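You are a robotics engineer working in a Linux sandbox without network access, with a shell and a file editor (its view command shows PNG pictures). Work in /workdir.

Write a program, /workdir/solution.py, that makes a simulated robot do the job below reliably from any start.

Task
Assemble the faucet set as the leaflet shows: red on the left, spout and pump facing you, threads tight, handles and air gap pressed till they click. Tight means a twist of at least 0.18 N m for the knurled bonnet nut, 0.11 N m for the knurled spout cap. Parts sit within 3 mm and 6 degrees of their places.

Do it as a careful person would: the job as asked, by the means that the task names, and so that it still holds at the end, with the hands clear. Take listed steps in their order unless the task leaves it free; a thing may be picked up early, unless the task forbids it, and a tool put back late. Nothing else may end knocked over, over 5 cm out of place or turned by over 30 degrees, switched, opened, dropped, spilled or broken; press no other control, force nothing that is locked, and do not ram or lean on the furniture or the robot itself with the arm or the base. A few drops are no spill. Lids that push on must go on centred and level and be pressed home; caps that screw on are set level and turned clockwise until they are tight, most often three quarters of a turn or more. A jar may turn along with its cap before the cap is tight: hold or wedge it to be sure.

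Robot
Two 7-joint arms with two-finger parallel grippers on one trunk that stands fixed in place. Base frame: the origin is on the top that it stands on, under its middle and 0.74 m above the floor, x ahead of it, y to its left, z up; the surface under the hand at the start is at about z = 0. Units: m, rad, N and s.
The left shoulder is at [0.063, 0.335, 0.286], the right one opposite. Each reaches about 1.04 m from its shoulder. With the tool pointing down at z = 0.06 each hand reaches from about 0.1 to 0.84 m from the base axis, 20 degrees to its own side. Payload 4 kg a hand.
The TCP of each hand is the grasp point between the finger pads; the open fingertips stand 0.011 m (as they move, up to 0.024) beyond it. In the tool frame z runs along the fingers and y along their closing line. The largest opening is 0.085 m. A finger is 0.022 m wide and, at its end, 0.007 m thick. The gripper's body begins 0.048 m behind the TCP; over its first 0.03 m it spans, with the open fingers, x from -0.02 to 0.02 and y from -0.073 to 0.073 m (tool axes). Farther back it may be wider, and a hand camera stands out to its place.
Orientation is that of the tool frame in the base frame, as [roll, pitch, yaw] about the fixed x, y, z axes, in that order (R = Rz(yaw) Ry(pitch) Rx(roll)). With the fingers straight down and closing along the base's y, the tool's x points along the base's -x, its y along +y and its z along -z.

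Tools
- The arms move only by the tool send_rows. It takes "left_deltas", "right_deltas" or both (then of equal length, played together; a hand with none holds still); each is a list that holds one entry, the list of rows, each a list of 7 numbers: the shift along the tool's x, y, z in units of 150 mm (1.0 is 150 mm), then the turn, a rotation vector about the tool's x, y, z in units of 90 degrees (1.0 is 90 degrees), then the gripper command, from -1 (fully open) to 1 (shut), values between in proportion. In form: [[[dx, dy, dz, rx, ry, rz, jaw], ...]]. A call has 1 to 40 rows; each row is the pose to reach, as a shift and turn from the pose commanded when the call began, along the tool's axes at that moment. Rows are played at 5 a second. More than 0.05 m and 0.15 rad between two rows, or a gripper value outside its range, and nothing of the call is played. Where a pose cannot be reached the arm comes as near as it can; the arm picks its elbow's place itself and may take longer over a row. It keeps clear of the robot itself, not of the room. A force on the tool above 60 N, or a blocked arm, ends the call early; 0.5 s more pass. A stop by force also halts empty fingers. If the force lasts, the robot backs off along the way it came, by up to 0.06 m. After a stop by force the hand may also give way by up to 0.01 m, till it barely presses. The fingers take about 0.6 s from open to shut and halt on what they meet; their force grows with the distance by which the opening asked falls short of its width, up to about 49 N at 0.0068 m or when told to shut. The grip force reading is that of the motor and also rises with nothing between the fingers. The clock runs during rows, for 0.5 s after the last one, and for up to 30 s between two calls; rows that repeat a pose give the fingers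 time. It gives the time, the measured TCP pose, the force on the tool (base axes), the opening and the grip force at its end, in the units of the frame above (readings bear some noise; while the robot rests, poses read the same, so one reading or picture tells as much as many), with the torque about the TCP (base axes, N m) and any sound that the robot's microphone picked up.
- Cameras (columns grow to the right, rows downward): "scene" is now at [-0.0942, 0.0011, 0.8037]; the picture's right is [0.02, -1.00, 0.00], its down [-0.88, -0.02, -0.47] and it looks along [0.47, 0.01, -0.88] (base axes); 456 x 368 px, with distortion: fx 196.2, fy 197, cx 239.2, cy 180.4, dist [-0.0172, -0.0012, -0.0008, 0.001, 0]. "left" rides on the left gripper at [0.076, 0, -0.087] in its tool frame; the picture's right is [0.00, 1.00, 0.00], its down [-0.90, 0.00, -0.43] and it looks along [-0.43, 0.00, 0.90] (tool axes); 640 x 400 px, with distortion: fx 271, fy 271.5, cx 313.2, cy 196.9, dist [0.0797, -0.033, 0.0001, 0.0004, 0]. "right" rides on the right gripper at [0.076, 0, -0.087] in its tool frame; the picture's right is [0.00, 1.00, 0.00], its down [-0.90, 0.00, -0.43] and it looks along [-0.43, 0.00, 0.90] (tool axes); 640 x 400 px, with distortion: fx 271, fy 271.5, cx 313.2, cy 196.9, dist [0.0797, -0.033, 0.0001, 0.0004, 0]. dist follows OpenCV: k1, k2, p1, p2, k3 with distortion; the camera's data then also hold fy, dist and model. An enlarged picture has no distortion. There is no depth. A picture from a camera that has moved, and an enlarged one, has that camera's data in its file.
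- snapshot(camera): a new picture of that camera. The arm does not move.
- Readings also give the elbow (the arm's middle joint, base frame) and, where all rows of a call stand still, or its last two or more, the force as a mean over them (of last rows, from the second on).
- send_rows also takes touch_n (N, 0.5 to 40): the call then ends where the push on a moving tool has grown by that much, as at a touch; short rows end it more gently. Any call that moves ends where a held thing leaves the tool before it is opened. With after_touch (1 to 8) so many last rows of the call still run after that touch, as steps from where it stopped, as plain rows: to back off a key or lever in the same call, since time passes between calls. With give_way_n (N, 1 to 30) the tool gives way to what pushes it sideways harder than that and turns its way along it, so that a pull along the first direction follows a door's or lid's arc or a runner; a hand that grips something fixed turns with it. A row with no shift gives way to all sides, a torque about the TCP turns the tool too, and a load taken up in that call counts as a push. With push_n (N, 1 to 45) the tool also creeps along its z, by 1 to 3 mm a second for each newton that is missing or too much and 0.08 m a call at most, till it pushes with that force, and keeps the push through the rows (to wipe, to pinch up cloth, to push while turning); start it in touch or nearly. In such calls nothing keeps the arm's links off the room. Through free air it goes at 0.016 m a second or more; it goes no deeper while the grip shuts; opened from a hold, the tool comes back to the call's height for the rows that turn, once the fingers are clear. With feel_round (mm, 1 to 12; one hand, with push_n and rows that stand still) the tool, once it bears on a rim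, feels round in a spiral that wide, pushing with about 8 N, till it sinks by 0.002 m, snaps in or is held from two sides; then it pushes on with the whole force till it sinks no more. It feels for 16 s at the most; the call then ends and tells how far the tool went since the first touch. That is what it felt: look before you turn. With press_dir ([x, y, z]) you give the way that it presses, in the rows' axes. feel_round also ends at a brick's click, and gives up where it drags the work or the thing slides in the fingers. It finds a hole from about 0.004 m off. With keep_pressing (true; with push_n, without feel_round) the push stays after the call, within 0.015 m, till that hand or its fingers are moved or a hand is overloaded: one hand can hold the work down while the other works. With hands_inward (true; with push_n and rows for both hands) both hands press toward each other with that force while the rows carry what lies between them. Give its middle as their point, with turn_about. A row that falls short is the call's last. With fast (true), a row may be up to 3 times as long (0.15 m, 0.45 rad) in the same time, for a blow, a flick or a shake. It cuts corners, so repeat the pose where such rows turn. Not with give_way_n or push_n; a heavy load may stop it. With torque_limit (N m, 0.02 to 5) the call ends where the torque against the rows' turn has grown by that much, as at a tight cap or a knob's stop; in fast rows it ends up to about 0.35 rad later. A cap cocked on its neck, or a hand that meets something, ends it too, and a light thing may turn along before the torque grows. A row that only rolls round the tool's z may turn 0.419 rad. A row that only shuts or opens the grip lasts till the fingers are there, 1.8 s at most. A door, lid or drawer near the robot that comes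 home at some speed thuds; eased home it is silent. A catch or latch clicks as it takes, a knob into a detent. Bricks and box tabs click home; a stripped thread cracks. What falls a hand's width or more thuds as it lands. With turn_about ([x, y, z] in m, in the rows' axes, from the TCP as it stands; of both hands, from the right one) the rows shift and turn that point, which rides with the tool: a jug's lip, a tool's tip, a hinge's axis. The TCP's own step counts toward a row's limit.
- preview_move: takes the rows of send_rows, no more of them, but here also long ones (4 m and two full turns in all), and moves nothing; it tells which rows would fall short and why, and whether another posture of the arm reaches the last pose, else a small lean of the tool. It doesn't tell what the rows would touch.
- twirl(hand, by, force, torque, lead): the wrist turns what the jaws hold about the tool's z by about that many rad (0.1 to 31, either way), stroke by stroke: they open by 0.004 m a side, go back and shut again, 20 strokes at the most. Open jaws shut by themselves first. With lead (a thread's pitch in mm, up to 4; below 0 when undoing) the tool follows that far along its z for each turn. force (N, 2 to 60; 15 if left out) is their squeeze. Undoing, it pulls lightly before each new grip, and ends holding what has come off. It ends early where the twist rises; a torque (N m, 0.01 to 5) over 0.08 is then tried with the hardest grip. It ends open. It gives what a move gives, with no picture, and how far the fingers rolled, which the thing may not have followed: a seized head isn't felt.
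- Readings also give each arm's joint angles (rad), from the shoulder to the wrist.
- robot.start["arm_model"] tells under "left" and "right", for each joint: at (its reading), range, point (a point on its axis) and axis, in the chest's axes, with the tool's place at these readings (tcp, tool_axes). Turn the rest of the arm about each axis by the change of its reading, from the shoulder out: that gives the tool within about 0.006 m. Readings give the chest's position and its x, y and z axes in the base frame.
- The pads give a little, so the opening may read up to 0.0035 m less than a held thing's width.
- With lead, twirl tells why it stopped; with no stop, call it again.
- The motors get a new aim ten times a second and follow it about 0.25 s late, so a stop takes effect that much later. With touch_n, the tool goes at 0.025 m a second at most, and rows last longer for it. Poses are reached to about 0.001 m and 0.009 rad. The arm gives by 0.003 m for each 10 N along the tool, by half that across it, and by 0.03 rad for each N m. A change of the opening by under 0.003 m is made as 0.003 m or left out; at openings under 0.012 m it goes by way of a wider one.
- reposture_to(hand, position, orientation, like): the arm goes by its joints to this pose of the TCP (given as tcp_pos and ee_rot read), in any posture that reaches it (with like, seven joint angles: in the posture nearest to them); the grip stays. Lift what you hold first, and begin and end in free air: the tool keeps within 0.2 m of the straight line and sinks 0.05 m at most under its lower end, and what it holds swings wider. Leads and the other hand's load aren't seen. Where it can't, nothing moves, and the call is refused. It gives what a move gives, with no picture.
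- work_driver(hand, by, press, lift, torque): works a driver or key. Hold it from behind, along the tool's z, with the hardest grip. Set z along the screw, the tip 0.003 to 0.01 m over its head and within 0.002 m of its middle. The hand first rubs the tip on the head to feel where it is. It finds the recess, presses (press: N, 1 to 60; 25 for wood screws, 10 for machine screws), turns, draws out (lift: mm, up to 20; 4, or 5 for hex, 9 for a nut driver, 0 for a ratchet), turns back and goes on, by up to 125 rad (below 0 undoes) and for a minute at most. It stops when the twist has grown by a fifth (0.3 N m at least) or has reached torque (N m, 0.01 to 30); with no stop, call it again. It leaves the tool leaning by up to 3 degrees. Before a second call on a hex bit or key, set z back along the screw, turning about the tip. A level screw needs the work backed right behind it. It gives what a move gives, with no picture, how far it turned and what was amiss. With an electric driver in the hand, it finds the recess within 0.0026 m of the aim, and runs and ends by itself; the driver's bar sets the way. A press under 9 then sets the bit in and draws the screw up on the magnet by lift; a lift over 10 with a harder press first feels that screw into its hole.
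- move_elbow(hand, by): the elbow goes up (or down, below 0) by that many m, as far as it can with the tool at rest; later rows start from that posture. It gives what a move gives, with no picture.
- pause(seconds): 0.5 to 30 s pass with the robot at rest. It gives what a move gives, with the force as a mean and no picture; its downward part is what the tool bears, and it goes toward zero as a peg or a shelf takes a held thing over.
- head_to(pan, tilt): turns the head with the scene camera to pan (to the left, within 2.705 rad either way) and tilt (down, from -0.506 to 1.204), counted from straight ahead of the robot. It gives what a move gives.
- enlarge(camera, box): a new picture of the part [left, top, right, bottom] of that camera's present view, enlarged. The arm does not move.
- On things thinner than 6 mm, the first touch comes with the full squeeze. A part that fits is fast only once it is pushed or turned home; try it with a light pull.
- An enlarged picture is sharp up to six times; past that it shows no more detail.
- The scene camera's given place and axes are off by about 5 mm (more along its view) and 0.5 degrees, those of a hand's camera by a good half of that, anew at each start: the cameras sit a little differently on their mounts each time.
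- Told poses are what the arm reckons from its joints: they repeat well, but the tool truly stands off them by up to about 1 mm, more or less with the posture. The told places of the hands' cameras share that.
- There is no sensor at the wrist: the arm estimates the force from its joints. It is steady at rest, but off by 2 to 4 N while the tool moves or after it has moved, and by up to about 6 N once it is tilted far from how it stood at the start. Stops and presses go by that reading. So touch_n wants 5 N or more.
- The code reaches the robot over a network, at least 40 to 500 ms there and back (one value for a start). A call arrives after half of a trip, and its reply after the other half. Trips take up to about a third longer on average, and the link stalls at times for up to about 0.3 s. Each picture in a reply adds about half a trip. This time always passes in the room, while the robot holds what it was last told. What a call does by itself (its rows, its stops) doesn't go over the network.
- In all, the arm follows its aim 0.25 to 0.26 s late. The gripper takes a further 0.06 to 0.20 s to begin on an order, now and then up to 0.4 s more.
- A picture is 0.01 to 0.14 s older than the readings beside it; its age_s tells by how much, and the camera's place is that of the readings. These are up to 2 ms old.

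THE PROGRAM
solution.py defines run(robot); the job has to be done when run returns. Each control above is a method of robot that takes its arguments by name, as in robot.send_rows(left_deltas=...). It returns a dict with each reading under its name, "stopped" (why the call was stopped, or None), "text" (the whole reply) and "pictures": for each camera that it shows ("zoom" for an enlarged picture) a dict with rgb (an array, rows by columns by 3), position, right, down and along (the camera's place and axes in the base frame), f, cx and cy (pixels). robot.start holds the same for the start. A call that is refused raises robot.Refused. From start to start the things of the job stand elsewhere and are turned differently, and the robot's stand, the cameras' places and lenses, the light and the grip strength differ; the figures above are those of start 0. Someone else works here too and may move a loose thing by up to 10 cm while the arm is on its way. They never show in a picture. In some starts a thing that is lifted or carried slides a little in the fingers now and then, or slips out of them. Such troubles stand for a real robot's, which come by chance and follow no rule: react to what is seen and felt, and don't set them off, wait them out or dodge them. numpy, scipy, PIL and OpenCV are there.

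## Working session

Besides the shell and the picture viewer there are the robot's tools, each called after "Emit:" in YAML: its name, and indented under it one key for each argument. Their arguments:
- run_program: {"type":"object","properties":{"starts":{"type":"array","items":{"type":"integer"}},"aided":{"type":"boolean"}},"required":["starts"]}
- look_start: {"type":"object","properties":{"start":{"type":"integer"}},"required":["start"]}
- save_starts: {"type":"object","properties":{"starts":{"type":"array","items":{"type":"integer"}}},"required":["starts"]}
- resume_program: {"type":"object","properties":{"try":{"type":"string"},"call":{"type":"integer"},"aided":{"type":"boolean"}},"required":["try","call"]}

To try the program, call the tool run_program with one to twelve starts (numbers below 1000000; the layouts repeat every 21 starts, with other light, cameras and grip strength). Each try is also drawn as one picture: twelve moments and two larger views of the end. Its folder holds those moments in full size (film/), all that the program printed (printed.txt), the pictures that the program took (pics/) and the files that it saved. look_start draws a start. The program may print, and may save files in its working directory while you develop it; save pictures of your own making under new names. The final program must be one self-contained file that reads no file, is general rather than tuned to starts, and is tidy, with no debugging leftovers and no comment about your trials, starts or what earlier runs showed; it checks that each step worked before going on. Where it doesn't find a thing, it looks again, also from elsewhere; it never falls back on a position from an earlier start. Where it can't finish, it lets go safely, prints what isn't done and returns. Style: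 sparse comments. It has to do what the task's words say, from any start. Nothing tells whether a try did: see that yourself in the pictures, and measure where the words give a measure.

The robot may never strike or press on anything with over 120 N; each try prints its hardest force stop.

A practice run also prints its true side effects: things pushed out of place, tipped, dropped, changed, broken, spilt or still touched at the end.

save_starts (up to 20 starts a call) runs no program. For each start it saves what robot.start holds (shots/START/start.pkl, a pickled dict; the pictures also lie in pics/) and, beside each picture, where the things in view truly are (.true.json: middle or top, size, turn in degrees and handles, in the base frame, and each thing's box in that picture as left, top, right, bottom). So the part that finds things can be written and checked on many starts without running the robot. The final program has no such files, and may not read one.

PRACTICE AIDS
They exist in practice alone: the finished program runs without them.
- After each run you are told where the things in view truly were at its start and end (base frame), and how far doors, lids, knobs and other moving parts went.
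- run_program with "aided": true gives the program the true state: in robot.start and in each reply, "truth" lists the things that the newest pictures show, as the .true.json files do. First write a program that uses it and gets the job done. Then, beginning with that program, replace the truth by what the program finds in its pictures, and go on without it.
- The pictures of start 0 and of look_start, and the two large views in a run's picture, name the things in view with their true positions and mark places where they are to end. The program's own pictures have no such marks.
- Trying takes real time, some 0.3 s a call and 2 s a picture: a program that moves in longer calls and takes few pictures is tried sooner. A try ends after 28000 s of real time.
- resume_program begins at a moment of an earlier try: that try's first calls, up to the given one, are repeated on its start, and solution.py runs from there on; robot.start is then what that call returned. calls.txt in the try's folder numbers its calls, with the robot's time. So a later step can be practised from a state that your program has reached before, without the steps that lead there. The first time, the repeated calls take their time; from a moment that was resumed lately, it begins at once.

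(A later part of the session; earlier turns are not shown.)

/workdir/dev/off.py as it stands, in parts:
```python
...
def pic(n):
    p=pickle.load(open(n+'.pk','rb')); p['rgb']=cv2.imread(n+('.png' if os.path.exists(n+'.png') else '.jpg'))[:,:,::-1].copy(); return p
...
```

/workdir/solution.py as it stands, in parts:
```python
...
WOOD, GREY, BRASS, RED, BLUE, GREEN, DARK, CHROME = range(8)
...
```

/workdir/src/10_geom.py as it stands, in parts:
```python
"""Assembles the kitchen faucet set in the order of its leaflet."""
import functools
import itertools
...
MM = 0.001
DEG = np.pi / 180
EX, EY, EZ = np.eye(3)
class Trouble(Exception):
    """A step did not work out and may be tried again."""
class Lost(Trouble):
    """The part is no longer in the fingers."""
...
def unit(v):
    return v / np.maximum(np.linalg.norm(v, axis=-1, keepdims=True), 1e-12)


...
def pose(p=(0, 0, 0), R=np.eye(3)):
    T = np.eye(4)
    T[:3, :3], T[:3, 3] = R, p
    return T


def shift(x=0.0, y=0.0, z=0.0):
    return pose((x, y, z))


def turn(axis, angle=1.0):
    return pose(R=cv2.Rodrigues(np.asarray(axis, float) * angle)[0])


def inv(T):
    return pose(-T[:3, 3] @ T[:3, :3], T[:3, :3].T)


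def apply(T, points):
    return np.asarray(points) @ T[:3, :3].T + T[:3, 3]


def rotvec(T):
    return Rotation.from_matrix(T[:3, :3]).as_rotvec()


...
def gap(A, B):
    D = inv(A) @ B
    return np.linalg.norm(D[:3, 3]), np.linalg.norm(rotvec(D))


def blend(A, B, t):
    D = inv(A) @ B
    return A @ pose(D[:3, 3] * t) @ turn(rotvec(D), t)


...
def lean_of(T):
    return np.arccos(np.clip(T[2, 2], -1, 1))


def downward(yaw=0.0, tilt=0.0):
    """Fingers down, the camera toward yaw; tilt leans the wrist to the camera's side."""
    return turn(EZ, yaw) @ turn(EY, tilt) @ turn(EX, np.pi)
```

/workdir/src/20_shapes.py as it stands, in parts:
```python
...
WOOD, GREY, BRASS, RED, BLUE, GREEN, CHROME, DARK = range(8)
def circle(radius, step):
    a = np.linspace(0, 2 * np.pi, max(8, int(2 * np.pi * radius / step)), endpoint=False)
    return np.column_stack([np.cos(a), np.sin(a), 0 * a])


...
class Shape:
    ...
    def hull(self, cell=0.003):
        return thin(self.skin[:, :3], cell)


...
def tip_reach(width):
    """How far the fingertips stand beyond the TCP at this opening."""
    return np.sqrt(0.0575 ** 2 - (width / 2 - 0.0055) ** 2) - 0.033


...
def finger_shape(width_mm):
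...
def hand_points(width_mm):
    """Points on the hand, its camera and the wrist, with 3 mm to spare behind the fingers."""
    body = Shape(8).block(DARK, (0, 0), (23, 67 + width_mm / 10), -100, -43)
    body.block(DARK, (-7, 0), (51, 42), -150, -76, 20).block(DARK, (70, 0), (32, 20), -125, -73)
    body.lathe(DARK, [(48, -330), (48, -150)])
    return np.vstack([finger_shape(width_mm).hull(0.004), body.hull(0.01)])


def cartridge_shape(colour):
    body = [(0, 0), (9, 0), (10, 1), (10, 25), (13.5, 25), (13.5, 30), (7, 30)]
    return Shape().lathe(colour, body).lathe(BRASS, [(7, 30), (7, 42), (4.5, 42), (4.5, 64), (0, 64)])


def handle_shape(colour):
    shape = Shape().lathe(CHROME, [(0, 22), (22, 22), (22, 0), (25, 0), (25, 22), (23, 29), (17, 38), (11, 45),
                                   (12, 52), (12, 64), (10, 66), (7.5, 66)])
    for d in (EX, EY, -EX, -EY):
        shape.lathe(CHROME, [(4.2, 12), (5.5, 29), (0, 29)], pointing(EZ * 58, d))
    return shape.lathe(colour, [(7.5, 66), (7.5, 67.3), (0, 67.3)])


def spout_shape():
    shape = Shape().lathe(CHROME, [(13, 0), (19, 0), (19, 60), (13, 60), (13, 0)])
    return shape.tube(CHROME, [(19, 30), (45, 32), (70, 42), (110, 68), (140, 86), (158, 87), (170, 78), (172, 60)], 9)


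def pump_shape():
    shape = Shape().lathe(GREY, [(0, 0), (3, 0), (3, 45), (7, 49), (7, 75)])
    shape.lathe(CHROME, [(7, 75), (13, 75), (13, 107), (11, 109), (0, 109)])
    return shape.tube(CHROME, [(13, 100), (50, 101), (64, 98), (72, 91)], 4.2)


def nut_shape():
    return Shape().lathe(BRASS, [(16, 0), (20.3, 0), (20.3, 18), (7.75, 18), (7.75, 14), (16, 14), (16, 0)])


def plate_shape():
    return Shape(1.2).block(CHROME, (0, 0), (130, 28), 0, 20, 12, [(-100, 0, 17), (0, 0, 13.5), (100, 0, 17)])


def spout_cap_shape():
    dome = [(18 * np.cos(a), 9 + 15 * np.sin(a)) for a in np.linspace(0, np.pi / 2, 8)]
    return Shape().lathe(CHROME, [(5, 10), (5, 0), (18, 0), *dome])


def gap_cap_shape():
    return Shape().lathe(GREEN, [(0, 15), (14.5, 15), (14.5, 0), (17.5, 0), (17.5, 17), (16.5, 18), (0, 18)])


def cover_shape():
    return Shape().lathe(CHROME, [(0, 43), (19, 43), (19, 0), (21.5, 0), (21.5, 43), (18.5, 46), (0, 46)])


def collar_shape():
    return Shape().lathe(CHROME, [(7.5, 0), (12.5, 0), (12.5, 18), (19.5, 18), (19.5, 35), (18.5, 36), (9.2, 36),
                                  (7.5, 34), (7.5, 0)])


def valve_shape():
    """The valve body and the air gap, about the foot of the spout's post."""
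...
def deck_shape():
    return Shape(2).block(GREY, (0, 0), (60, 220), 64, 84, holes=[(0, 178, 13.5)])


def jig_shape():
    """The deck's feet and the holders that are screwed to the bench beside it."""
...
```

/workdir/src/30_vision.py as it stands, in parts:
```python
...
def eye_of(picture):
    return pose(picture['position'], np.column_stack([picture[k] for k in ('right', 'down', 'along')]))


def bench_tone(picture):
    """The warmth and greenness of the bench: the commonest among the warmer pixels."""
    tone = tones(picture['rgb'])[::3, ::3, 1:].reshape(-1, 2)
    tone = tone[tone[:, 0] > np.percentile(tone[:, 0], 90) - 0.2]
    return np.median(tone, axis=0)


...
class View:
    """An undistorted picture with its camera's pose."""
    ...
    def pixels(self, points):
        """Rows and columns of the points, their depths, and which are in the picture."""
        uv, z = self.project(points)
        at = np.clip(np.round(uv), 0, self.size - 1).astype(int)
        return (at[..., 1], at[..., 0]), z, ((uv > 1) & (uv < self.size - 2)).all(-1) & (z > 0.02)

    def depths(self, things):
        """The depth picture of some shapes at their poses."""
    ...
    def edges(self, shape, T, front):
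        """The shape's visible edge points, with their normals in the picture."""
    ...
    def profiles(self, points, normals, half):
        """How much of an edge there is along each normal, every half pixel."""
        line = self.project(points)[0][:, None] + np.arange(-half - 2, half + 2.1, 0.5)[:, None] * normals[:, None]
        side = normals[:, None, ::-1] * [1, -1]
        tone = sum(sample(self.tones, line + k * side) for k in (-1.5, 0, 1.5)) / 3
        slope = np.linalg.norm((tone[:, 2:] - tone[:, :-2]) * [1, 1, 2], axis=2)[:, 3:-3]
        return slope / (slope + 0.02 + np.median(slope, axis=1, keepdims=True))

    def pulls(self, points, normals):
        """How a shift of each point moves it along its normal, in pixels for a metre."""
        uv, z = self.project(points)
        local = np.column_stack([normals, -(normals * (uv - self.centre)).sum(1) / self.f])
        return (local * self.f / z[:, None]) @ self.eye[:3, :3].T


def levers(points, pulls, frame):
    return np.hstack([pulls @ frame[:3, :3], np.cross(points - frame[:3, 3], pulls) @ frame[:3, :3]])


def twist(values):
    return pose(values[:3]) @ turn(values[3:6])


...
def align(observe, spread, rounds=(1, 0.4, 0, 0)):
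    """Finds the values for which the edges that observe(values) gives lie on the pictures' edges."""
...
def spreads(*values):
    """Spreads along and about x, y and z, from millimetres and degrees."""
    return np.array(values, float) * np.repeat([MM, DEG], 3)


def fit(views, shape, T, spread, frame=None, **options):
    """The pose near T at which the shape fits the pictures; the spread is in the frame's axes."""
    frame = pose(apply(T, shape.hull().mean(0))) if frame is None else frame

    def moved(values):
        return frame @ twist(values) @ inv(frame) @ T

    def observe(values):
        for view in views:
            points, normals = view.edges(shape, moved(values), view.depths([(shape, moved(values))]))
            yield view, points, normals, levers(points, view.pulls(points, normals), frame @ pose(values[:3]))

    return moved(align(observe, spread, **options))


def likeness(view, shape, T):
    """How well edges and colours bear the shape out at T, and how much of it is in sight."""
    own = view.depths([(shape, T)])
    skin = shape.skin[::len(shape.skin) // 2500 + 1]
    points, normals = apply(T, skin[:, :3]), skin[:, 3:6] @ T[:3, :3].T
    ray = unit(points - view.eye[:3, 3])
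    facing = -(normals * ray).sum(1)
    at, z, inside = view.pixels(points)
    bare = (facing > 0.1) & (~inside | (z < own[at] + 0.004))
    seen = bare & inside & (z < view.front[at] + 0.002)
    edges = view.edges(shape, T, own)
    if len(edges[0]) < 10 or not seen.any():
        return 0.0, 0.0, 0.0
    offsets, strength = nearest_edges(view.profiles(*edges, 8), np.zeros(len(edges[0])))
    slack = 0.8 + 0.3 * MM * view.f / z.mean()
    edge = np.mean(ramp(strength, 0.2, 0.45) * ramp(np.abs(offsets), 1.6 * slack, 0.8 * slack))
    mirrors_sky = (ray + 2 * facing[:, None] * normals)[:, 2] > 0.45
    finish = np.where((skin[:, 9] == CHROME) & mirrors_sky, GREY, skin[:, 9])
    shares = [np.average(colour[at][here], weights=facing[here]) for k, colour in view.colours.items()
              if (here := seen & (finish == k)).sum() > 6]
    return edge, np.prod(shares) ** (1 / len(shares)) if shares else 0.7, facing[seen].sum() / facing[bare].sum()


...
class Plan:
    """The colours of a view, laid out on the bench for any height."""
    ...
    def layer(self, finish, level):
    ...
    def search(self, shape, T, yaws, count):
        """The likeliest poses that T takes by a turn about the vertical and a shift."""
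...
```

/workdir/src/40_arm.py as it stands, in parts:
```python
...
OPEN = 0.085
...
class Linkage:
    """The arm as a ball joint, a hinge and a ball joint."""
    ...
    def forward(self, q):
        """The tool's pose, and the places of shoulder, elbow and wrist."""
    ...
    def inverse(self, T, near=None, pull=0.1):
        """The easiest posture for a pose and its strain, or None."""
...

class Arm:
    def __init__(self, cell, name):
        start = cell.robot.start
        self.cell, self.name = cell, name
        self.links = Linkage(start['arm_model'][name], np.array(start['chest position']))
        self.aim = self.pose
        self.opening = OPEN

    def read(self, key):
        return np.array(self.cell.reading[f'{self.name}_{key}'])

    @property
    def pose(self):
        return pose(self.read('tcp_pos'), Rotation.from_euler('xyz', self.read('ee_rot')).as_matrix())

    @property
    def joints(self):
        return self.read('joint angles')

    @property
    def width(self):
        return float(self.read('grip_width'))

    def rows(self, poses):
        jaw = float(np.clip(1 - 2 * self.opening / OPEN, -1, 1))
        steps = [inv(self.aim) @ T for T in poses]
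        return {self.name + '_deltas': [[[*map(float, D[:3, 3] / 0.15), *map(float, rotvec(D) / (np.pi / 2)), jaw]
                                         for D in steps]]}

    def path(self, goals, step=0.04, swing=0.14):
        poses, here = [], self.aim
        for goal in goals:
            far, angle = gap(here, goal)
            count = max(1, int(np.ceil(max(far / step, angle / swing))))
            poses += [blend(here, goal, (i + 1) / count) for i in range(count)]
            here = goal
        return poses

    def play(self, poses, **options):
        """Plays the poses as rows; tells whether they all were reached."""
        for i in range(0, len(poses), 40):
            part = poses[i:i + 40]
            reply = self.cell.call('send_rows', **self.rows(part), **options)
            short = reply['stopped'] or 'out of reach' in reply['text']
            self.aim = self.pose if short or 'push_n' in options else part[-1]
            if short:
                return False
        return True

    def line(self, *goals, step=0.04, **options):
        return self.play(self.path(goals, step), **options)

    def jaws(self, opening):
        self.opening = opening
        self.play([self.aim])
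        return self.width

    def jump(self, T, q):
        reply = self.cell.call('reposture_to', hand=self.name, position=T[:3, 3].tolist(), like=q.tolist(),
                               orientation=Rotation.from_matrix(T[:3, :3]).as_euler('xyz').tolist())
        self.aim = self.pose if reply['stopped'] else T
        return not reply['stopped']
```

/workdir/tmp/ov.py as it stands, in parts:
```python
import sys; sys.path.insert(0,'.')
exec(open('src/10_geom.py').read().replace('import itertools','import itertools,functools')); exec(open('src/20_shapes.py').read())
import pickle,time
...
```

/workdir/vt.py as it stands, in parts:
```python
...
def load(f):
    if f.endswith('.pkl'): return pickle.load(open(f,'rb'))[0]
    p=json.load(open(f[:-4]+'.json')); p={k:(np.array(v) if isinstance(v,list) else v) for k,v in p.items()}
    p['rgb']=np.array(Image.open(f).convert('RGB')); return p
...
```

View /workdir/tmp/a.png

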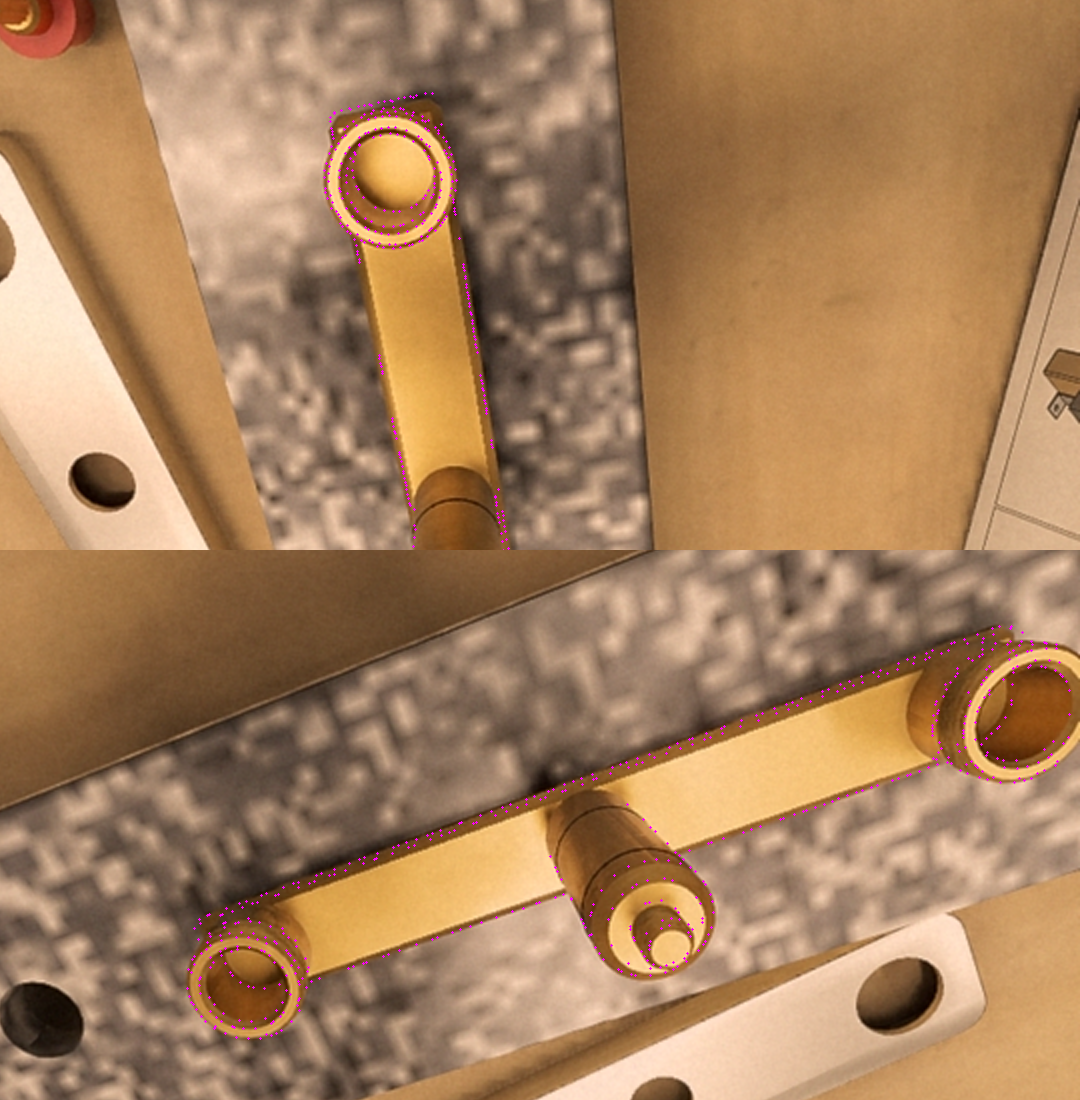

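```bash
cd /workdir && cat > src/25_parts.py <<'E'
# ---------------------------------------------------------------- parts

@dataclasses.dataclass
class Hold:
    """Where the pads may take a part: they close along the frame's y, between its z = 0 and height."""
    frame: np.ndarray
    width: float
    height: float
    most_tilt: float = 135
    cost: float = 0.0
    seats: bool = True

    def grips(self):
        for tilt in np.arange(-self.most_tilt, self.most_tilt + 1, 15) * DEG:
            side, down = abs(np.sin(tilt)), np.cos(tilt)
            beyond = 4 * side if down > 0.6 else min(8.0, self.width / 2 - 1)
            z = 11 * side + beyond * down if down > -0.1 else self.height - 11 * side + beyond * down
            if down < 0.6 and self.height < 22:
                z = self.height / 2
            for flip in (0, np.pi):
                tool = shift(z=z * MM) @ downward(flip, tilt) @ shift(z=beyond * MM - tip_reach(self.width * MM))
                yield Grip(self.frame @ tool, self.width * MM, self.cost + 1.5 * tilt ** 2, self.seats)


@dataclasses.dataclass
class Grip:
    tool: np.ndarray
    width: float
    cost: float
    seats: bool


@dataclasses.dataclass(eq=False)
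class Part:
    name: str
    shape: Shape
    place: tuple            # y and z of its foot on the deck
    entry: float            # how far above its place it begins to go on
    holds: list
    rests: list             # the turns, about x then y, with which it can lie
    order: int = 0          # of its symmetry; 0 if it is round
    facing: float = 0.0
    torque: float = 0.0
    clicks: bool = False
    pose: np.ndarray = None
    fitted: bool = False

    @property
    def twins(self):
        count = self.order or 24
        return [turn(EZ, 2 * np.pi * i / count) for i in range(count)]

    def resting(self, rest, z=0.0):
        R = turn(EY, rest[1] * DEG) @ turn(EX, rest[0] * DEG)
        return shift(z=z - apply(R, self.shape.skin[:, :3])[:, 2].min()) @ R

    def yaws(self, T):
        """The turns about the vertical that make the part at T look different."""
        level = abs(T[2, 2]) > 0.98
        if level and not self.order:
            return [0.0]
        span = 2 * np.pi / (self.order if level else 1)
        radius = np.linalg.norm(apply(T, self.shape.hull())[:, :2].std(0))
        return np.linspace(0, span, int(span * radius / 0.003) + 1, endpoint=False)

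    @functools.cached_property
    def grips(self):
        found = [grip for hold in self.holds for grip in hold.grips()]
        return [grip for grip in found if (self.order or grip.tool[1, 1] < 0) and self.clears(grip)]

    def clears(self, grip):
        """Whether the hand touches the part with its pads alone."""
        points = np.abs(hand := hand_points(round(grip.width / MM) + 1)), hand
        rest = points[1][(points[0][:, 1] > grip.width / 2 + 0.004) | (points[0][:, 2] > 0.04)]
        return self.tree.query(apply(grip.tool, rest))[0].min() > 0.0025

    @functools.cached_property
    def tree(self):
        return cKDTree(self.shape.hull(0.0015))


def hold(z, width, height, x=0.0, yaw=0.0, **options):
    return Hold(shift(x * MM, 0, z * MM) @ turn(EZ, yaw * DEG), width, height, **options)


def catalogue():
    """The parts in the leaflet's order."""
    tumbles = [(0, 0), (180, 0), (90, 0)]
    sides = [('hot', RED, 100), ('cold', BLUE, -100)]
    nut = nut_shape()
    parts = [Part(f'{name} cartridge', cartridge_shape(colour), (y, 94), 24,
                  [hold(32, 14, 10, most_tilt=30), hold(44, 9, 20, most_tilt=90, cost=0.5),
                   hold(2, 20, 22, seats=False)], [(0, 0), (82, 0), (105, 0)]) for name, colour, y in sides]
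    parts.append(Part('deck plate', plate_shape(), (0, 84), 93,
                      [hold(3, 56, 17, x, most_tilt=30, cost=c) for x, c in ((42, 0), (62, 0.6))]
                      + [hold(3, 56, 17, x, cost=c, seats=False) for x, c in ((0, 0), (50, 0.5), (100, 2))]
                      + [hold(4, 16, 16, 122, 90, most_tilt=0, cost=2, seats=False)],
                      tumbles, order=2, facing=np.pi / 2))
    parts += [Part(f'{name} bonnet nut', nut, (y, 107), 52, [hold(3, 41, 15)], tumbles, torque=0.27)
              for name, _, y in sides]
    parts.append(Part('spout', spout_shape(), (0, 104), 73,
                      [hold(24, 18, 20, 55, most_tilt=30),
                       Hold(shift(0.055, 0.008, 0.035) @ turn(EX, np.pi / 2), 20, 16, 45),
                       Hold(shift(0.055, -0.008, 0.035) @ turn(EX, -np.pi / 2), 20, 16, 45)],
                      [(0, 0), (90, 4), (-90, 4)], order=1, facing=np.pi))
    parts.append(Part('spout cap', spout_cap_shape(), (0, 165), 13, [hold(2, 36, 12)], tumbles, torque=0.18))
    parts += [Part(f'{name} handle', handle_shape(colour), (y, 105), 54, [hold(8, 49, 16, yaw=45)],
                   [(0, 0), (180, 0), (90, 0)], order=4, clicks=True) for name, colour, y in sides]
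    parts.append(Part('air gap cap', gap_cap_shape(), (-178, 103), 16, [hold(3, 35, 15)], tumbles, clicks=True))
    parts.append(Part('pump collar', collar_shape(), (178, 66), 19, [hold(21, 39, 15)], tumbles))
    parts.append(Part('air gap cover', cover_shape(), (-178, 88), 34, [hold(20, 43, 24)], tumbles, clicks=True))
    parts.append(Part('soap pump', pump_shape(), (178, 27), 76,
                      [hold(84, 26, 24, most_tilt=30), hold(78, 26, 16, yaw=90, most_tilt=90),
                       hold(74, 26, 16, yaw=90, most_tilt=90, cost=0.5), hold(50, 14, 22, yaw=90, cost=1, seats=False),
                       Hold(shift(0.032, 0.004, 0.1) @ turn(EX, np.pi / 2), 8.5, 8, 30, 1, False),
                       Hold(shift(0.032, -0.004, 0.1) @ turn(EX, -np.pi / 2), 8.5, 8, 30, 1, False)],
                      [(90, 7), (-90, 7)], order=1, facing=np.pi))
    return parts


E
sed -i 's/^import functools/import dataclasses\nimport functools/' src/10_geom.py
cat > tmp/v2.py <<'E'
exec(open('dev/off.py').read())
VALVE,DECK,JIG=valve_shape(),deck_shape(),jig_shape(); parts=catalogue()
TN={'spout':'swivel spout','spout cap':'knurled spout cap','hot handle':'hot faucet handle','cold handle':'cold faucet handle','pump collar':'soap pump collar','hot bonnet nut':'knurled bonnet nut'}
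res=[]
for s in map(int,sys.argv[1:]):
    st=pickle.load(open(f'shots/{s}/start.pkl','rb')); t0=time.time()
    for n in ('out_left','in_left','in_right','out_right'):
        p=pic(f'runs/008_start{s}/{n}'); cam=p['cam']; v=View(p,eye_of(p),bench_tone(st['pictures'][cam])); F=pose(p['F'])
        v.front=v.depths([(finger_shape(85),p['left' if cam=='left' else 'right_']),(VALVE,F),(DECK,F),(JIG,F)])
        plan=Plan(v,v.eye[:3,3],(0.33,0.24))
        for part in parts:
            if part.name=='cold bonnet nut': continue
            tr=[t for t in p['truth'] if t['name']==TN.get(part.name,part.name)]
            rests=[part.resting(r) for r in (part.rests if part.name=='soap pump' else part.rests[:1])]
            if part.name=='soap pump': rests.append(shift(z=.003))
            if part.name=='spout': rests=[shift(z=.011)@turn(EY,3*DEG)]
            for R in rests:
                for sc,T in plan.search(part.shape,R,part.yaws(R),3):
                    T=fit([v],part.shape,T,spreads(3,3,.5,.3,.3,4 if len(part.yaws(R))>1 else .01),rounds=(1,0))
                    e,c,vis=likeness(v,part.shape,T); P=part.shape.hull(); ctr=apply(T,(P.min(0)+P.max(0))/2)
                    d=min([np.linalg.norm(ctr[:2]-t['centre'][:2]) for t in tr]+[9])
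                    res.append((s,n,part.name,sc,e,c,vis,d/MM,*(ctr[:2]-p['F'][:2])/MM))
    print(s,round(time.time()-t0,1),end='; ',flush=True)
pickle.dump(res,open(f'tmp/res{sys.argv[1]}.pk','wb'))
E
cat > tmp/v2r.py <<'E'
import pickle,numpy as np
res=pickle.load(open('tmp/res0.pk','rb'))+pickle.load(open('tmp/res9.pk','rb'))
for name in dict.fromkeys(r[2] for r in res):
    rs=[r for r in res if r[2]==name]; tot=lambda r:r[3]*r[4]*r[5]
    best=[max([r for r in rs if r[0]==s and r[7]<7],key=tot,default=None) for s in (0,2,3,5,6,8,9,14,15,17,18,19)]
    f=lambda r:'s%d %s %.2f/%.2f/%.2f v%.1f=%.2f@%d,%d'%(r[0],r[1],*r[3:7],tot(r),*r[8:10])
    g=sorted([b for b in best if b],key=tot)
    print(name,'missing',sum(b is None for b in best),'median',np.median([b[3:8] for b in g],0).round(2),'worst',f(g[0]))
    print('      false',*[f(r) for r in sorted([r for r in rs if r[7]>12],key=tot)[::-1][:3]],sep=' | ')
E
export OMP_NUM_THREADS=1 OPENBLAS_NUM_THREADS=1; (python3 tmp/v2.py 0 2 3 5 6 8 & python3 tmp/v2.py 9 14 15 17 18 19; wait); echo; python3 tmp/v2r.py
```

```text
0 10.0; 9 10.3; 2 8.9; 14 9.6; 3 8.9; 15 9.4; 5 9.0; 17 9.4; 6 9.3; 18 9.1; 8 8.6; 19 9.6; 
hot cartridge missing 0 median [0.59 0.87 0.8  1.   3.76] worst s2 in_left 0.43/0.92/0.55 v1.0=0.22@-104,157
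      false | s15 in_left 0.30/0.63/0.00 v0.4=0.00@82,239 | s15 out_left 0.31/0.66/0.00 v0.4=0.00@82,239
deck plate missing 0 median [0.74 0.74 0.97 0.78 4.16] worst s9 in_right 0.52/0.80/0.98 v0.5=0.41@-226,35
      false | s8 in_left 0.71/0.63/0.87 v0.9=0.39@-161,246 | s15 in_right 0.53/0.80/0.89 v0.6=0.37@-314,-30 | s9 in_left 0.73/0.55/0.80 v0.9=0.33@-252,76
spout missing 2 median [0.91 0.85 0.98 1.   4.41] worst s17 out_right 0.82/0.84/0.95 v1.0=0.65@75,-385
      false | s0 in_right 0.65/0.50/0.83 v1.0=0.27@-191,-130 | s17 in_left 0.50/0.55/0.98 v0.5=0.27@-72,11 | s0 out_left 0.50/0.57/0.91 v0.6=0.26@230,265
spout cap missing 2 median [1.   0.64 1.   1.   5.52] worst s5 out_right 1.00/0.39/1.00 v1.0=0.39@103,-478
      false | s9 out_right 0.94/0.76/1.00 v1.0=0.72@-142,-337 | s17 out_right 1.00/0.71/1.00 v1.0=0.71@4,-508 | s5 in_right 0.98/0.73/1.00 v1.0=0.71@-108,-198
air gap cap missing 0 median [0.88 0.78 0.97 1.   3.35] worst s9 in_left 0.37/0.57/0.79 v0.2=0.17@-206,349
      false | s18 in_right 0.39/0.36/0.26 v1.0=0.04@299,-28
pump collar missing 0 median [0.98 0.77 1.   1.   2.92] worst s0 in_left 1.00/0.59/1.00 v1.0=0.59@-221,154
      false | s5 in_right 0.86/0.64/1.00 v1.0=0.55@-102,-196 | s0 out_right 0.87/0.63/1.00 v1.0=0.54@-26,-548 | s6 out_right 0.87/0.62/1.00 v1.0=0.54@-131,-337
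air gap cover missing 1 median [1.   0.83 1.   1.   3.37] worst s14 out_right 0.59/0.87/0.98 v0.5=0.50@297,-247
      false | s8 out_left 0.98/0.51/0.99 v1.0=0.50@205,358 | s9 out_left 0.88/0.59/0.91 v1.0=0.47@30,356 | s6 in_left 0.98/0.49/0.98 v1.0=0.47@-161,158
soap pump missing 1 median [0.91 0.79 0.98 1.   2.47] worst s14 out_left 0.86/0.62/0.95 v0.9=0.51@146,316
      false | s17 out_left 0.86/0.66/0.83 v1.0=0.48@109,437 | s15 in_left 0.87/0.61/0.89 v1.0=0.47@94,463 | s2 out_left 0.93/0.56/0.87 v1.0=0.46@74,419
hot bonnet nut missing 0 median [0.95 0.9  0.96 1.   2.7 ] worst s14 out_left 0.90/0.75/0.95 v1.0=0.64@-29,477
      false | s17 in_left 0.33/0.63/0.56 v0.4=0.12@69,55 | s5 in_right 0.32/0.37/0.59 v0.4=0.07@135,44
hot handle missing 0 median [0.83 0.7  0.94 1.   3.51] worst s5 out_left 0.80/0.58/0.85 v1.0=0.39@44,280
      false | s5 out_left 0.32/0.44/0.95 v0.5=0.13@105,245 | s17 in_left 0.30/0.48/0.88 v0.2=0.13@-57,23 | s19 in_right 0.31/0.51/0.73 v0.6=0.11@65,-323
cold handle missing 0 median [0.79 0.68 0.89 1.   3.06] worst s2 in_right 0.80/0.55/0.84 v1.0=0.36@132,-254
      false | s19 out_left 0.32/0.75/0.98 v0.5=0.24@119,247 | s5 out_left 0.32/0.44/0.95 v0.5=0.13@105,245 | s17 in_left 0.30/0.48/0.88 v0.2=0.13@-57,23
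cold cartridge missing 3 median [0.41 0.83 0.42 1.   3.92] worst s18 in_right 0.39/0.77/0.36 v0.5=0.11@-114,-328
      false
```

```bash
cd /workdir
python3 - <<'E'
s=open('src/30_vision.py').read()
a=s.index('def fit('); b=s.index('def likeness')
s=s[:a]+'''def fit(views, things, spread, frame, **options):
    """The small motion that makes the things fit the pictures; its spread is in the frame's axes."""
    def motion(values):
        return frame @ twist(values) @ inv(frame)

    def observe(values):
        moved = [(shape, motion(values) @ T) for shape, T in things]
        for view in views:
            front = view.depths(moved)
            for shape, T in moved:
                points, normals = view.edges(shape, T, front)
                yield view, points, normals, levers(points, view.pulls(points, normals), frame @ pose(values[:3]))

    return motion(align(observe, spread, **options))


def settle(views, shape, T, spread, frame=None, **options):
    frame = pose(apply(T, shape.hull().mean(0))) if frame is None else frame
    return fit(views, [(shape, T)], spread, frame, **options) @ T


'''+s[b:]
open('src/30_vision.py','w').write(s)
s=open('src/25_parts.py').read()
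s=s.replace('''        points = np.abs(hand := hand_points(round(grip.width / MM) + 1)), hand
        rest = points[1][(points[0][:, 1] > grip.width / 2 + 0.004) | (points[0][:, 2] > 0.04)]
        return self.tree.query(apply(grip.tool, rest))[0].min() > 0.0025
''','''        hand = hand_points(grip.width + MM)
        hand = hand[(np.abs(hand[:, 1]) > grip.width / 2 + 0.003) | (hand[:, 2] < -0.04)]
        return self.tree.query(apply(grip.tool, hand), distance_upper_bound=0.01)[0].min() > 0.0018
''')
open('src/25_parts.py','w').write(s)
s=open('src/20_shapes.py').read()
s=s.replace('''@functools.cache
def finger_shape(width_mm):
    tip, w = tip_reach(width_mm * MM) / MM, width_mm / 2
''','''def by_millimetre(build):
    cached = functools.cache(build)
    return lambda width: cached(int(np.clip(round(width / MM), 0, 85)) * MM)


@by_millimetre
def finger_shape(width):
    tip, w = tip_reach(width) / MM, width / 2 / MM
''').replace('''@functools.cache
def hand_points(width_mm):''','''@by_millimetre
def hand_points(width):''').replace('67 + width_mm / 10','67 + width / MM / 10').replace('finger_shape(width_mm).hull','finger_shape(width).hull')
open('src/20_shapes.py','w').write(s)

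s=open('src/40_arm.py').read()
s=s[:s.index('class Arm')]+'''class Arm:
    def __init__(self, cell, name):
        start = cell.robot.start
        self.cell, self.name, self.side = cell, name, 1 if name == 'left' else -1
        self.links = Linkage(start['arm_model'][name], np.array(start['chest position']))
        self.aim, self.opening = self.pose, OPEN
        self.camera = inv(self.pose) @ eye_of(start['pictures'][name])
        self.deck = None        # the deck's pose by this arm's own reckoning
        self.load = None        # the part in the fingers
        self.held = pose()      # its pose in the tool's frame

    def read(self, key):
        return np.array(self.cell.reading[f'{self.name}_{key}'])

    @property
    def pose(self):
        return pose(self.read('tcp_pos'), Rotation.from_euler('xyz', self.read('ee_rot')).as_matrix())

    @property
    def joints(self):
        return self.read('joint angles')

    @property
    def width(self):
        return float(self.read('grip_width'))

    def call(self, name, aim=None, **arguments):
        """Makes a call that moves the arm; tells whether it ran to its end."""
        reply = self.cell.call(name, **arguments)
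        short = reply['stopped'] or 'out of reach' in reply['text']
        self.aim = self.pose if short or aim is None else aim
        if self.load and ('left the tool' in reply['text'] or self.width < 0.003):
            raise Lost('it slipped out of the fingers')
        return not short

    def play(self, poses, **options):
        jaw = float(np.clip(1 - 2 * self.opening / OPEN, -1, 1))
        for i in range(0, len(poses), 40):
            some = poses[i:i + 40]
            steps = [inv(self.aim) @ T for T in some]
            rows = [[*map(float, D[:3, 3] / 0.15), *map(float, rotvec(D) / (np.pi / 2)), jaw] for D in steps]
            aim = None if 'push_n' in options else some[-1]
            if not self.call('send_rows', aim, **{self.name + '_deltas': [rows]}, **options):
                return False
        return True

    def line(self, *goals, step=0.04, swing=0.14, **options):
        poses, here = [], self.aim
        for goal in goals:
            far, angle = gap(here, goal)
            count = max(1, int(np.ceil(max(far / step, angle / swing))))
            poses += [blend(here, goal, (i + 1) / count) for i in range(count)]
            here = goal
        return self.play(poses, **options)

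    def go(self, *goals, **options):
        if not self.line(*goals, **options):
            raise Trouble('the hand could not get there')

    def feel(self, goal, step=0.003, force=7):
        """Moves slowly toward the goal; tells whether it got there without a touch."""
        return self.line(goal, step=step, swing=0.03, touch_n=force)

    def push(self, force, rows=10, **options):
        self.play([self.aim] * rows, push_n=force, press_dir=(-self.aim[2, :3]).tolist(), **options)

    def jaws(self, opening):
        self.opening = opening
        self.play([self.aim])
        return self.width

    def jump(self, T, q):
        return self.call('reposture_to', T, hand=self.name, position=T[:3, 3].tolist(), like=q.tolist(),
                         orientation=Rotation.from_matrix(T[:3, :3]).as_euler('xyz').tolist())


class Cell:
    """The robot with its latest readings and its cameras."""

    def __init__(self, robot):
        self.robot, self.reading, self.clicks = robot, dict(robot.start), 0
        self.arms = [Arm(self, 'left'), Arm(self, 'right')]
        self.lenses = robot.start['pictures']
        self.wood = {name: bench_tone(picture) for name, picture in self.lenses.items()}
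        self.mounts = {name: pose() for name in self.lenses}

    def call(self, name, **arguments):
        reply = getattr(self.robot, name)(**arguments)
        self.reading.update(reply)
        self.clicks += 'snap' in reply['text']
        return reply

    def photograph(self, camera, eye, points):
        """An enlarged picture of the points, as far as the camera at eye has them in its field."""
        lens = self.lenses[camera]
        size = np.array(lens['rgb'].shape[1::-1])
        p = apply(inv(eye), points)
        uv = np.clip((lens['cx'], lens['cy']) + lens['f'] * p[:, :2] / np.maximum(p[:, 2:], 0.02), 0, size)
        half = size / 2 * np.clip(((np.ptp(uv, axis=0) + 12) / size).max(), 0.2, 1)
        middle = np.clip((uv.min(0) + uv.max(0)) / 2, half, size - half)
        box = np.round([*(middle - half), *(middle + half)]).astype(int).tolist()
        picture = self.call('enlarge', camera=camera, box=box)['pictures']['zoom']
        return View(picture, eye_of(picture) @ self.mounts[camera], self.wood[camera])


'''
open('src/40_arm.py','w').write(s)
E
cat > src/50_bench.py <<'E'
# ---------------------------------------------------------------- the bench and plans on it

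CELL, CORNER, CELLS = 0.002, np.array([-0.2, -1.0]), (600, 1000)
BACK = shift(z=-0.035)      # the last of the way to a part runs along the fingers


def cells(points):
    at = np.clip(((points[..., :2] - CORNER) / CELL).astype(int), 0, np.array(CELLS) - 1)
    return at[..., 0], at[..., 1]


def disc(radius):
    return cv2.getStructuringElement(cv2.MORPH_ELLIPSE, (2 * round(radius / CELL) + 1,) * 2)


class Relief:
    """The height of everything on the bench, also widened by several margins."""
    MARGINS = (0.002, 0.004, 0.008, 0.014, 0.024)
    PRICES = (np.inf, 6, 2.5, 0.8, 0.25, 0)

    def __init__(self, top, points):
        self.top = top.copy()
        np.maximum.at(self.top, cells(points), points[:, 2].astype(np.float32))
        self.layers = [cv2.dilate(self.top, disc(margin)) for margin in self.MARGINS]

    def sunk(self, points, level):
        return (self.layers[level][cells(points)] - points[:, 2]).max()

    def price(self, points):
        at = cells(points)
        return self.PRICES[sum((layer[at] + 0.001 < points[:, 2]).all() for layer in self.layers)]


@dataclasses.dataclass
class Stance:
    """A tool pose to work at, with the pose and posture to come from."""
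    cost: float = np.inf
    tool: np.ndarray = None
    hover: np.ndarray = None
    posture: np.ndarray = None
    opening: float = OPEN
    slide: np.ndarray = None


@dataclasses.dataclass
class Move:
    arm: Arm
    grip: Grip
    take: Stance
    put: Stance
    seats: bool

    @property
    def cost(self):
        return self.grip.cost + self.take.cost + self.put.cost


def cheapest(options):
    return min(options, key=lambda option: option.cost, default=Stance())


class Bench:
    def __init__(self, arms):
        self.arms, self.parts, self.pose = arms, catalogue(), None
        self.valve, self.deck, self.jig = valve_shape(), deck_shape(), jig_shape()
        axes = [c + CELL * (np.arange(n) + 0.5) for c, n in zip(CORNER, CELLS)]
        self.grid = np.stack(np.meshgrid(*axes, 0, indexing='ij'), -1)[:, :, 0].astype(np.float32)
        self.bare, self.cluttered = np.zeros((2, *CELLS), bool)
        self.columns = np.zeros(CELLS, np.float32)
        for foot, radius in [(np.zeros(3), 0.055)] + [(arm.links.shoulder, 0.065) for arm in arms]:
            self.columns[np.linalg.norm(self.grid[..., :2] - foot[:2], axis=2) < radius] = 0.36

    def place(self, part, deck=None):
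        deck = self.pose if deck is None else deck
        return deck @ shift(0, *np.array(part.place) * MM) @ turn(EZ, part.facing)

    def things(self, without=None):
        fixed = [] if self.pose is None else [(shape, self.pose) for shape in (self.valve, self.deck, self.jig)]
        return fixed + [(p.shape, p.pose) for p in self.parts if p is not without and p.pose is not None]

    def holds(self, points, margin=0.0):
        """Whether the points are over the bench."""
        return (np.abs(apply(inv(self.pose), points)[..., :2]) < np.array([0.44, 0.64]) - margin).all(-1)

    def note(self, view):
        """Marks where the view shows bare bench, and where something that is no known thing."""
        at, _, inside = view.pixels(self.grid)
        known = np.minimum(view.front, view.depths(self.things()))
        k = 2 * int(0.004 * view.f / view.eye[2, 3]) + 1
        inside &= (cv2.erode(known, np.ones((k, k), np.uint8))[at] > 8) & self.holds(self.grid)
        wood = view.colours[WOOD][at] > 0.4
        steep = np.linalg.norm(self.grid[..., :2] - view.eye[:2, 3], axis=2) < 0.5 * view.eye[2, 3]
        self.cluttered[inside] = (~wood & (steep | ~self.bare))[inside]
        self.bare[inside] = ~self.cluttered[inside]

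    def clutter(self):
        """Heights for unknown things: a wide one is the leaflet, which leans away from the robot."""
        mask = cv2.morphologyEx(self.cluttered.astype(np.uint8), cv2.MORPH_OPEN, disc(0.006))
        mask = cv2.morphologyEx(mask, cv2.MORPH_CLOSE, disc(0.012)) & ~self.bare | mask
        _, labels, stats, _ = cv2.connectedComponentsWithStats(mask)
        wide = (stats[labels, cv2.CC_STAT_WIDTH] * CELL > 0.25) & (mask > 0)
        run = np.zeros(CELLS, np.float32)
        for i in np.flatnonzero(wide.any(1)):
            run[i] = wide[i] * (CELL + ndimage.maximum_filter1d(run[i - 1], 2 * (i % 2) + 1))
        return np.where(wide, np.minimum(0.02 + 2.3 * run, 0.29), mask * 0.08).astype(np.float32)

    def relief(self, without=None):
        points = [apply(T, shape.skin[:, :3]) for shape, T in self.things(without)]
        return Relief(np.maximum(self.columns, self.clutter()), np.vstack(points + [-EZ]))

    def stance(self, arm, relief, T, width, rise, gaps=(0.0035,)):
        """What it costs the arm to come down from rise above T and work there."""
        if T[2, 2] > 0.05:
            return Stance()
        options = []
        for room in gaps:
            hand = hand_points(opening := min(width + 2 * room, OPEN))
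            price = relief.price(np.vstack([apply(T, hand), apply(T @ BACK, hand)]))
            options.append((price + 300 * (gaps[0] - room), opening))
        price, opening = min(options)
        q, strain = arm.links.inverse(T) if price < np.inf else (None, 0)
        if q is None:
            return Stance()
        forearm = np.linspace(*arm.links.forward(q)[1][1:], 8)[:, None] + circle(1, 1) * 0.035 - EZ * 0.05
        if relief.sunk(forearm.reshape(-1, 3), -1) > 0:
            return Stance()
        inward = unit((arm.links.shoulder - T[:3, 3]) * [1, 1, 0])
        for nearer in (0, 0.04):
            hover = pose(inward * nearer + EZ * (rise - 0.035 * abs(T[2, 2]))) @ T @ BACK
            above, more = arm.links.inverse(hover, q, 1.0)
            if above is not None and np.abs(above - q).max() < 1.0:
                cost = price + (strain + more) / 2 + 50 * nearer + 0.6 * np.arccos(-T[2, 2]) ** 2
                return Stance(cost + 20 * max(np.linalg.norm(T[:3, 3] - arm.links.shoulder) - 0.68, 0),
                              T, hover, above, opening)
        return Stance()

    def slides(self, part, relief):
        """The shifts, shortest first, after which the part can be lifted clear of the deck."""
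        points = apply(part.pose, part.shape.hull(0.005))

        def under(points):
            p = np.abs(apply(inv(self.pose), points))
            return (p[..., 0] < 0.064) & (p[..., 1] < 0.224) & (p[..., 2] < 0.064)

        if not under(points).any():
            return [np.zeros(3)]
        found = []
        for way in circle(1, 0.39):
            steps = np.outer(np.arange(0.01, 0.16, 0.005), way)
            paths = points + steps[:, None] + EZ * 0.004
            blocked = under(paths).any(1)
            if not blocked[-1]:
                count = np.argmin(blocked) + 2
                path = paths[:count][~under(paths[:count])]
                inward = np.diff(under(paths[:count]).sum(1)).max(initial=0) > 3
                if not inward and relief.sunk(path, 0) < 0:
                    found.append(steps[:count][-1])
        return sorted(found, key=np.linalg.norm)

    def take(self, arm, relief, part, grip, slides):
        best = cheapest(self.stance(arm, relief, part.pose @ S @ grip.tool, grip.width, 0.14, (0.007, 0.0035))
                        for S in part.twins)
        for slide in slides if best.cost < np.inf else ():
            if relief.price(apply(pose(slide) @ best.tool, hand_points(grip.width))) < np.inf:
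                return dataclasses.replace(best, slide=slide)
        return Stance()

    def seatings(self, part, relief, deck):
        """The poses in which the part may go on, each with the price of turning it afterwards."""
        place = self.place(part, deck)
        found = [(0, place @ S) for S in part.twins]
        for yaw in np.arange(-120, 121, 30) * DEG if part.order == 1 else ():
            points = apply(place @ turn(EZ, yaw), part.shape.hull())
            points = points[np.linalg.norm(points[:, :2] - place[:2, 3], axis=1) > 0.03]
            if yaw and relief.sunk(points, 2) < 0:
                found.append((2 + abs(yaw), place @ turn(EZ, yaw)))
        return found

    def put(self, arm, relief, tool, width, goals, rise):
        options = [(price, self.stance(arm, relief, goal @ tool, width, rise)) for price, goal in goals]
        return cheapest(dataclasses.replace(stance, cost=stance.cost + price) for price, stance in options)

    def spots(self, part, relief, count=4):
        """Roomy places on the bench within easy reach."""
        taken = (relief.top > 0) | ~self.holds(self.grid, 0.03)
        room = np.minimum(cv2.distanceTransform((~taken).astype(np.uint8), cv2.DIST_L2, 5) * CELL, 0.13)
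        reach = np.array([np.linalg.norm(self.grid[..., :2] - arm.links.shoulder[:2], axis=2) for arm in self.arms])
        merit = room - 0.3 * np.maximum(np.abs(reach - 0.47) - 0.14, 0).min(0) - 0.02 * reach.max(0)
        for _ in range(count):
            spot = self.grid[np.unravel_index(merit.argmax(), CELLS)].astype(float)
            merit[np.linalg.norm(self.grid - spot, axis=2) < 0.15] = -1
            yield spot

    def layings(self, part, relief):
        """Poses in which the part may be laid on the bench, each with the price of going on from it."""
        found = []
        for spot, rest in itertools.product(self.spots(part, relief), part.rests):
            T = part.resting(rest)
            T = pose(-apply(T, part.shape.hull()).mean(0) * [1, 1, 0]) @ T
            for yaw in np.arange(0, 2 * np.pi, np.pi / 4):
                goal = pose(spot) @ turn(EZ, yaw) @ T
                price = relief.price(apply(goal, part.shape.hull(0.008)) + EZ * 0.003)
                if price < 1:
                    found.append((price + 6 * lean_of(T), goal))
        return found

    def plan(self, part, keep=None):
        """The best way to take the part to its place or, failing that, to a better one on the bench."""
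        relief = self.relief(part)
        slides, best = self.slides(part, relief), None
        takes = functools.cache(lambda arm, i: self.take(arm, relief, part, part.grips[i], slides))
        for seats in (True, False):
            goals = {arm: self.seatings(part, relief, arm.deck) if seats else
                     [(price, goal @ S) for price, goal in self.layings(part, relief) for S in part.twins[::6]]
                     for arm in self.arms}
            for i, arm in itertools.product(np.argsort([grip.cost for grip in part.grips]), self.arms):
                grip = part.grips[i]
                bonus = 0.7 * (keep is not None and keep.arm is arm and keep.grip is grip)
                if (grip.seats or not seats) and grip.cost - bonus + takes(arm, i).cost < (best[0] if best else np.inf):
                    put = self.put(arm, relief, grip.tool, grip.width, goals[arm],
                                   part.entry * MM + 0.075 if seats else 0.08)
                    move = Move(arm, grip, takes(arm, i), put, seats)
                    if move.cost - bonus < (best[0] if best else np.inf):
                        best = move.cost - bonus, move
            if best:
                return best[1]
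        return None


E
cat > dev/truth.py <<'E'
TN = {'spout': 'swivel spout', 'spout cap': 'knurled spout cap', 'hot handle': 'hot faucet handle', 'cold handle': 'cold faucet handle', 'pump collar': 'soap pump collar', 'hot bonnet nut': 'knurled bonnet nut', 'cold bonnet nut': 'knurled bonnet nut'}
def true_pose(part, t):
    P = part.shape.skin[:, :3]; mid = (P.min(0) + P.max(0)) / 2; yaw = t['yaw'] * DEG
    if part.name == 'spout': R = turn(EZ, yaw - np.pi / 2) @ turn(EY, t['tilt'] * DEG)
    elif part.name == 'soap pump': R = turn(EZ, yaw - np.pi / 2) if t['tilt'] < 45 else turn(EZ, yaw + np.pi) @ turn(EY, 7.5 * DEG) @ turn(EX, -np.pi / 2)
    else: R = turn(EZ, yaw)
    return pose(t['centre']) @ R @ pose(-mid)
def true_parts(parts, things):
    for part in parts:
        l = sorted([t for t in things if t['name'] == TN.get(part.name, part.name)], key=lambda t: -t['centre'][1] * part.place[0])
        if l: part.pose = true_pose(part, l[0])
    sp = [t for t in things if t['name'] == 'swivel spout'][0]['centre']
    return shift(round(sp[0] - 0.071, 3), sp[1] + 0.385)
E
cat > tmp/p1.py <<'E'
exec(open('dev/off.py').read()); exec(open('dev/truth.py').read())
class Rb: pass
for s in map(int,sys.argv[1:]):
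    r=Rb(); r.start=pickle.load(open(f'shots/{s}/start.pkl','rb')); c=Cell(r); b=Bench(c.arms)
    import json
    th=list({(t['name'],tuple(t['centre'])):t for cam in ('scene','left','right') for t in json.load(open(f'shots/{s}/pics/000_{cam}.true.json'))['things']}.values())
    b.pose=true_parts(b.parts,th)
    for a in c.arms: a.deck=b.pose
    if os.path.exists(f'runs/008_start{s}'):
        for n in ('out_left','in_left','in_right','out_right'):
            p=pic(f'runs/008_start{s}/{n}'); cam=p['cam']; v=View(p,eye_of(p),c.wood[cam]); v.front=v.depths([(finger_shape(.085),p['left' if cam=='left' else 'right_'])]); b.note(v)
    cv2.imwrite(f'tmp/rel{s}.png',cv2.applyColorMap((np.sqrt(b.relief().top[100:550]/.36)*255).astype(np.uint8)[::-1,::-1],cv2.COLORMAP_TURBO))
    out=[];t0=time.time()
    for part in b.parts:
        m=b.plan(part); tag=''
        if m and not m.seats:
            part.pose=m.put.tool@inv(m.grip.tool); tag='(via %s%.0f w%d c%.1f)'%(m.arm.name[0],np.arccos(-m.take.tool[2,2])/DEG,m.grip.width/MM,m.cost); m=b.plan(part)
        if m is None or not m.seats: out.append(part.name+tag+' NONE')
        elif m.cost>4 or tag or m.take.slide.any(): out.append('%s%s %s%.0f/%.0f c%.1f+%.1f+%.1f%s'%(part.name,tag,m.arm.name[0],np.arccos(-m.take.tool[2,2])/DEG,np.arccos(-m.put.tool[2,2])/DEG,m.grip.cost,m.take.cost,m.put.cost,' slide%d'%(np.linalg.norm(m.take.slide)/MM) if m.take.slide.any() else ''))
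        part.pose=b.place(part)
    print(s,'%.0fs'%(time.time()-t0),' | '.join(out),flush=True)
E
export OMP_NUM_THREADS=1 OPENBLAS_NUM_THREADS=1; python3 tmp/p1.py 0 & python3 tmp/p1.py 6; wait
```

```text
0 8s hot handle NONE | soap pump NONE
6 9s deck plate NONE | soap pump(via l23 w8 c12.9) NONE
```

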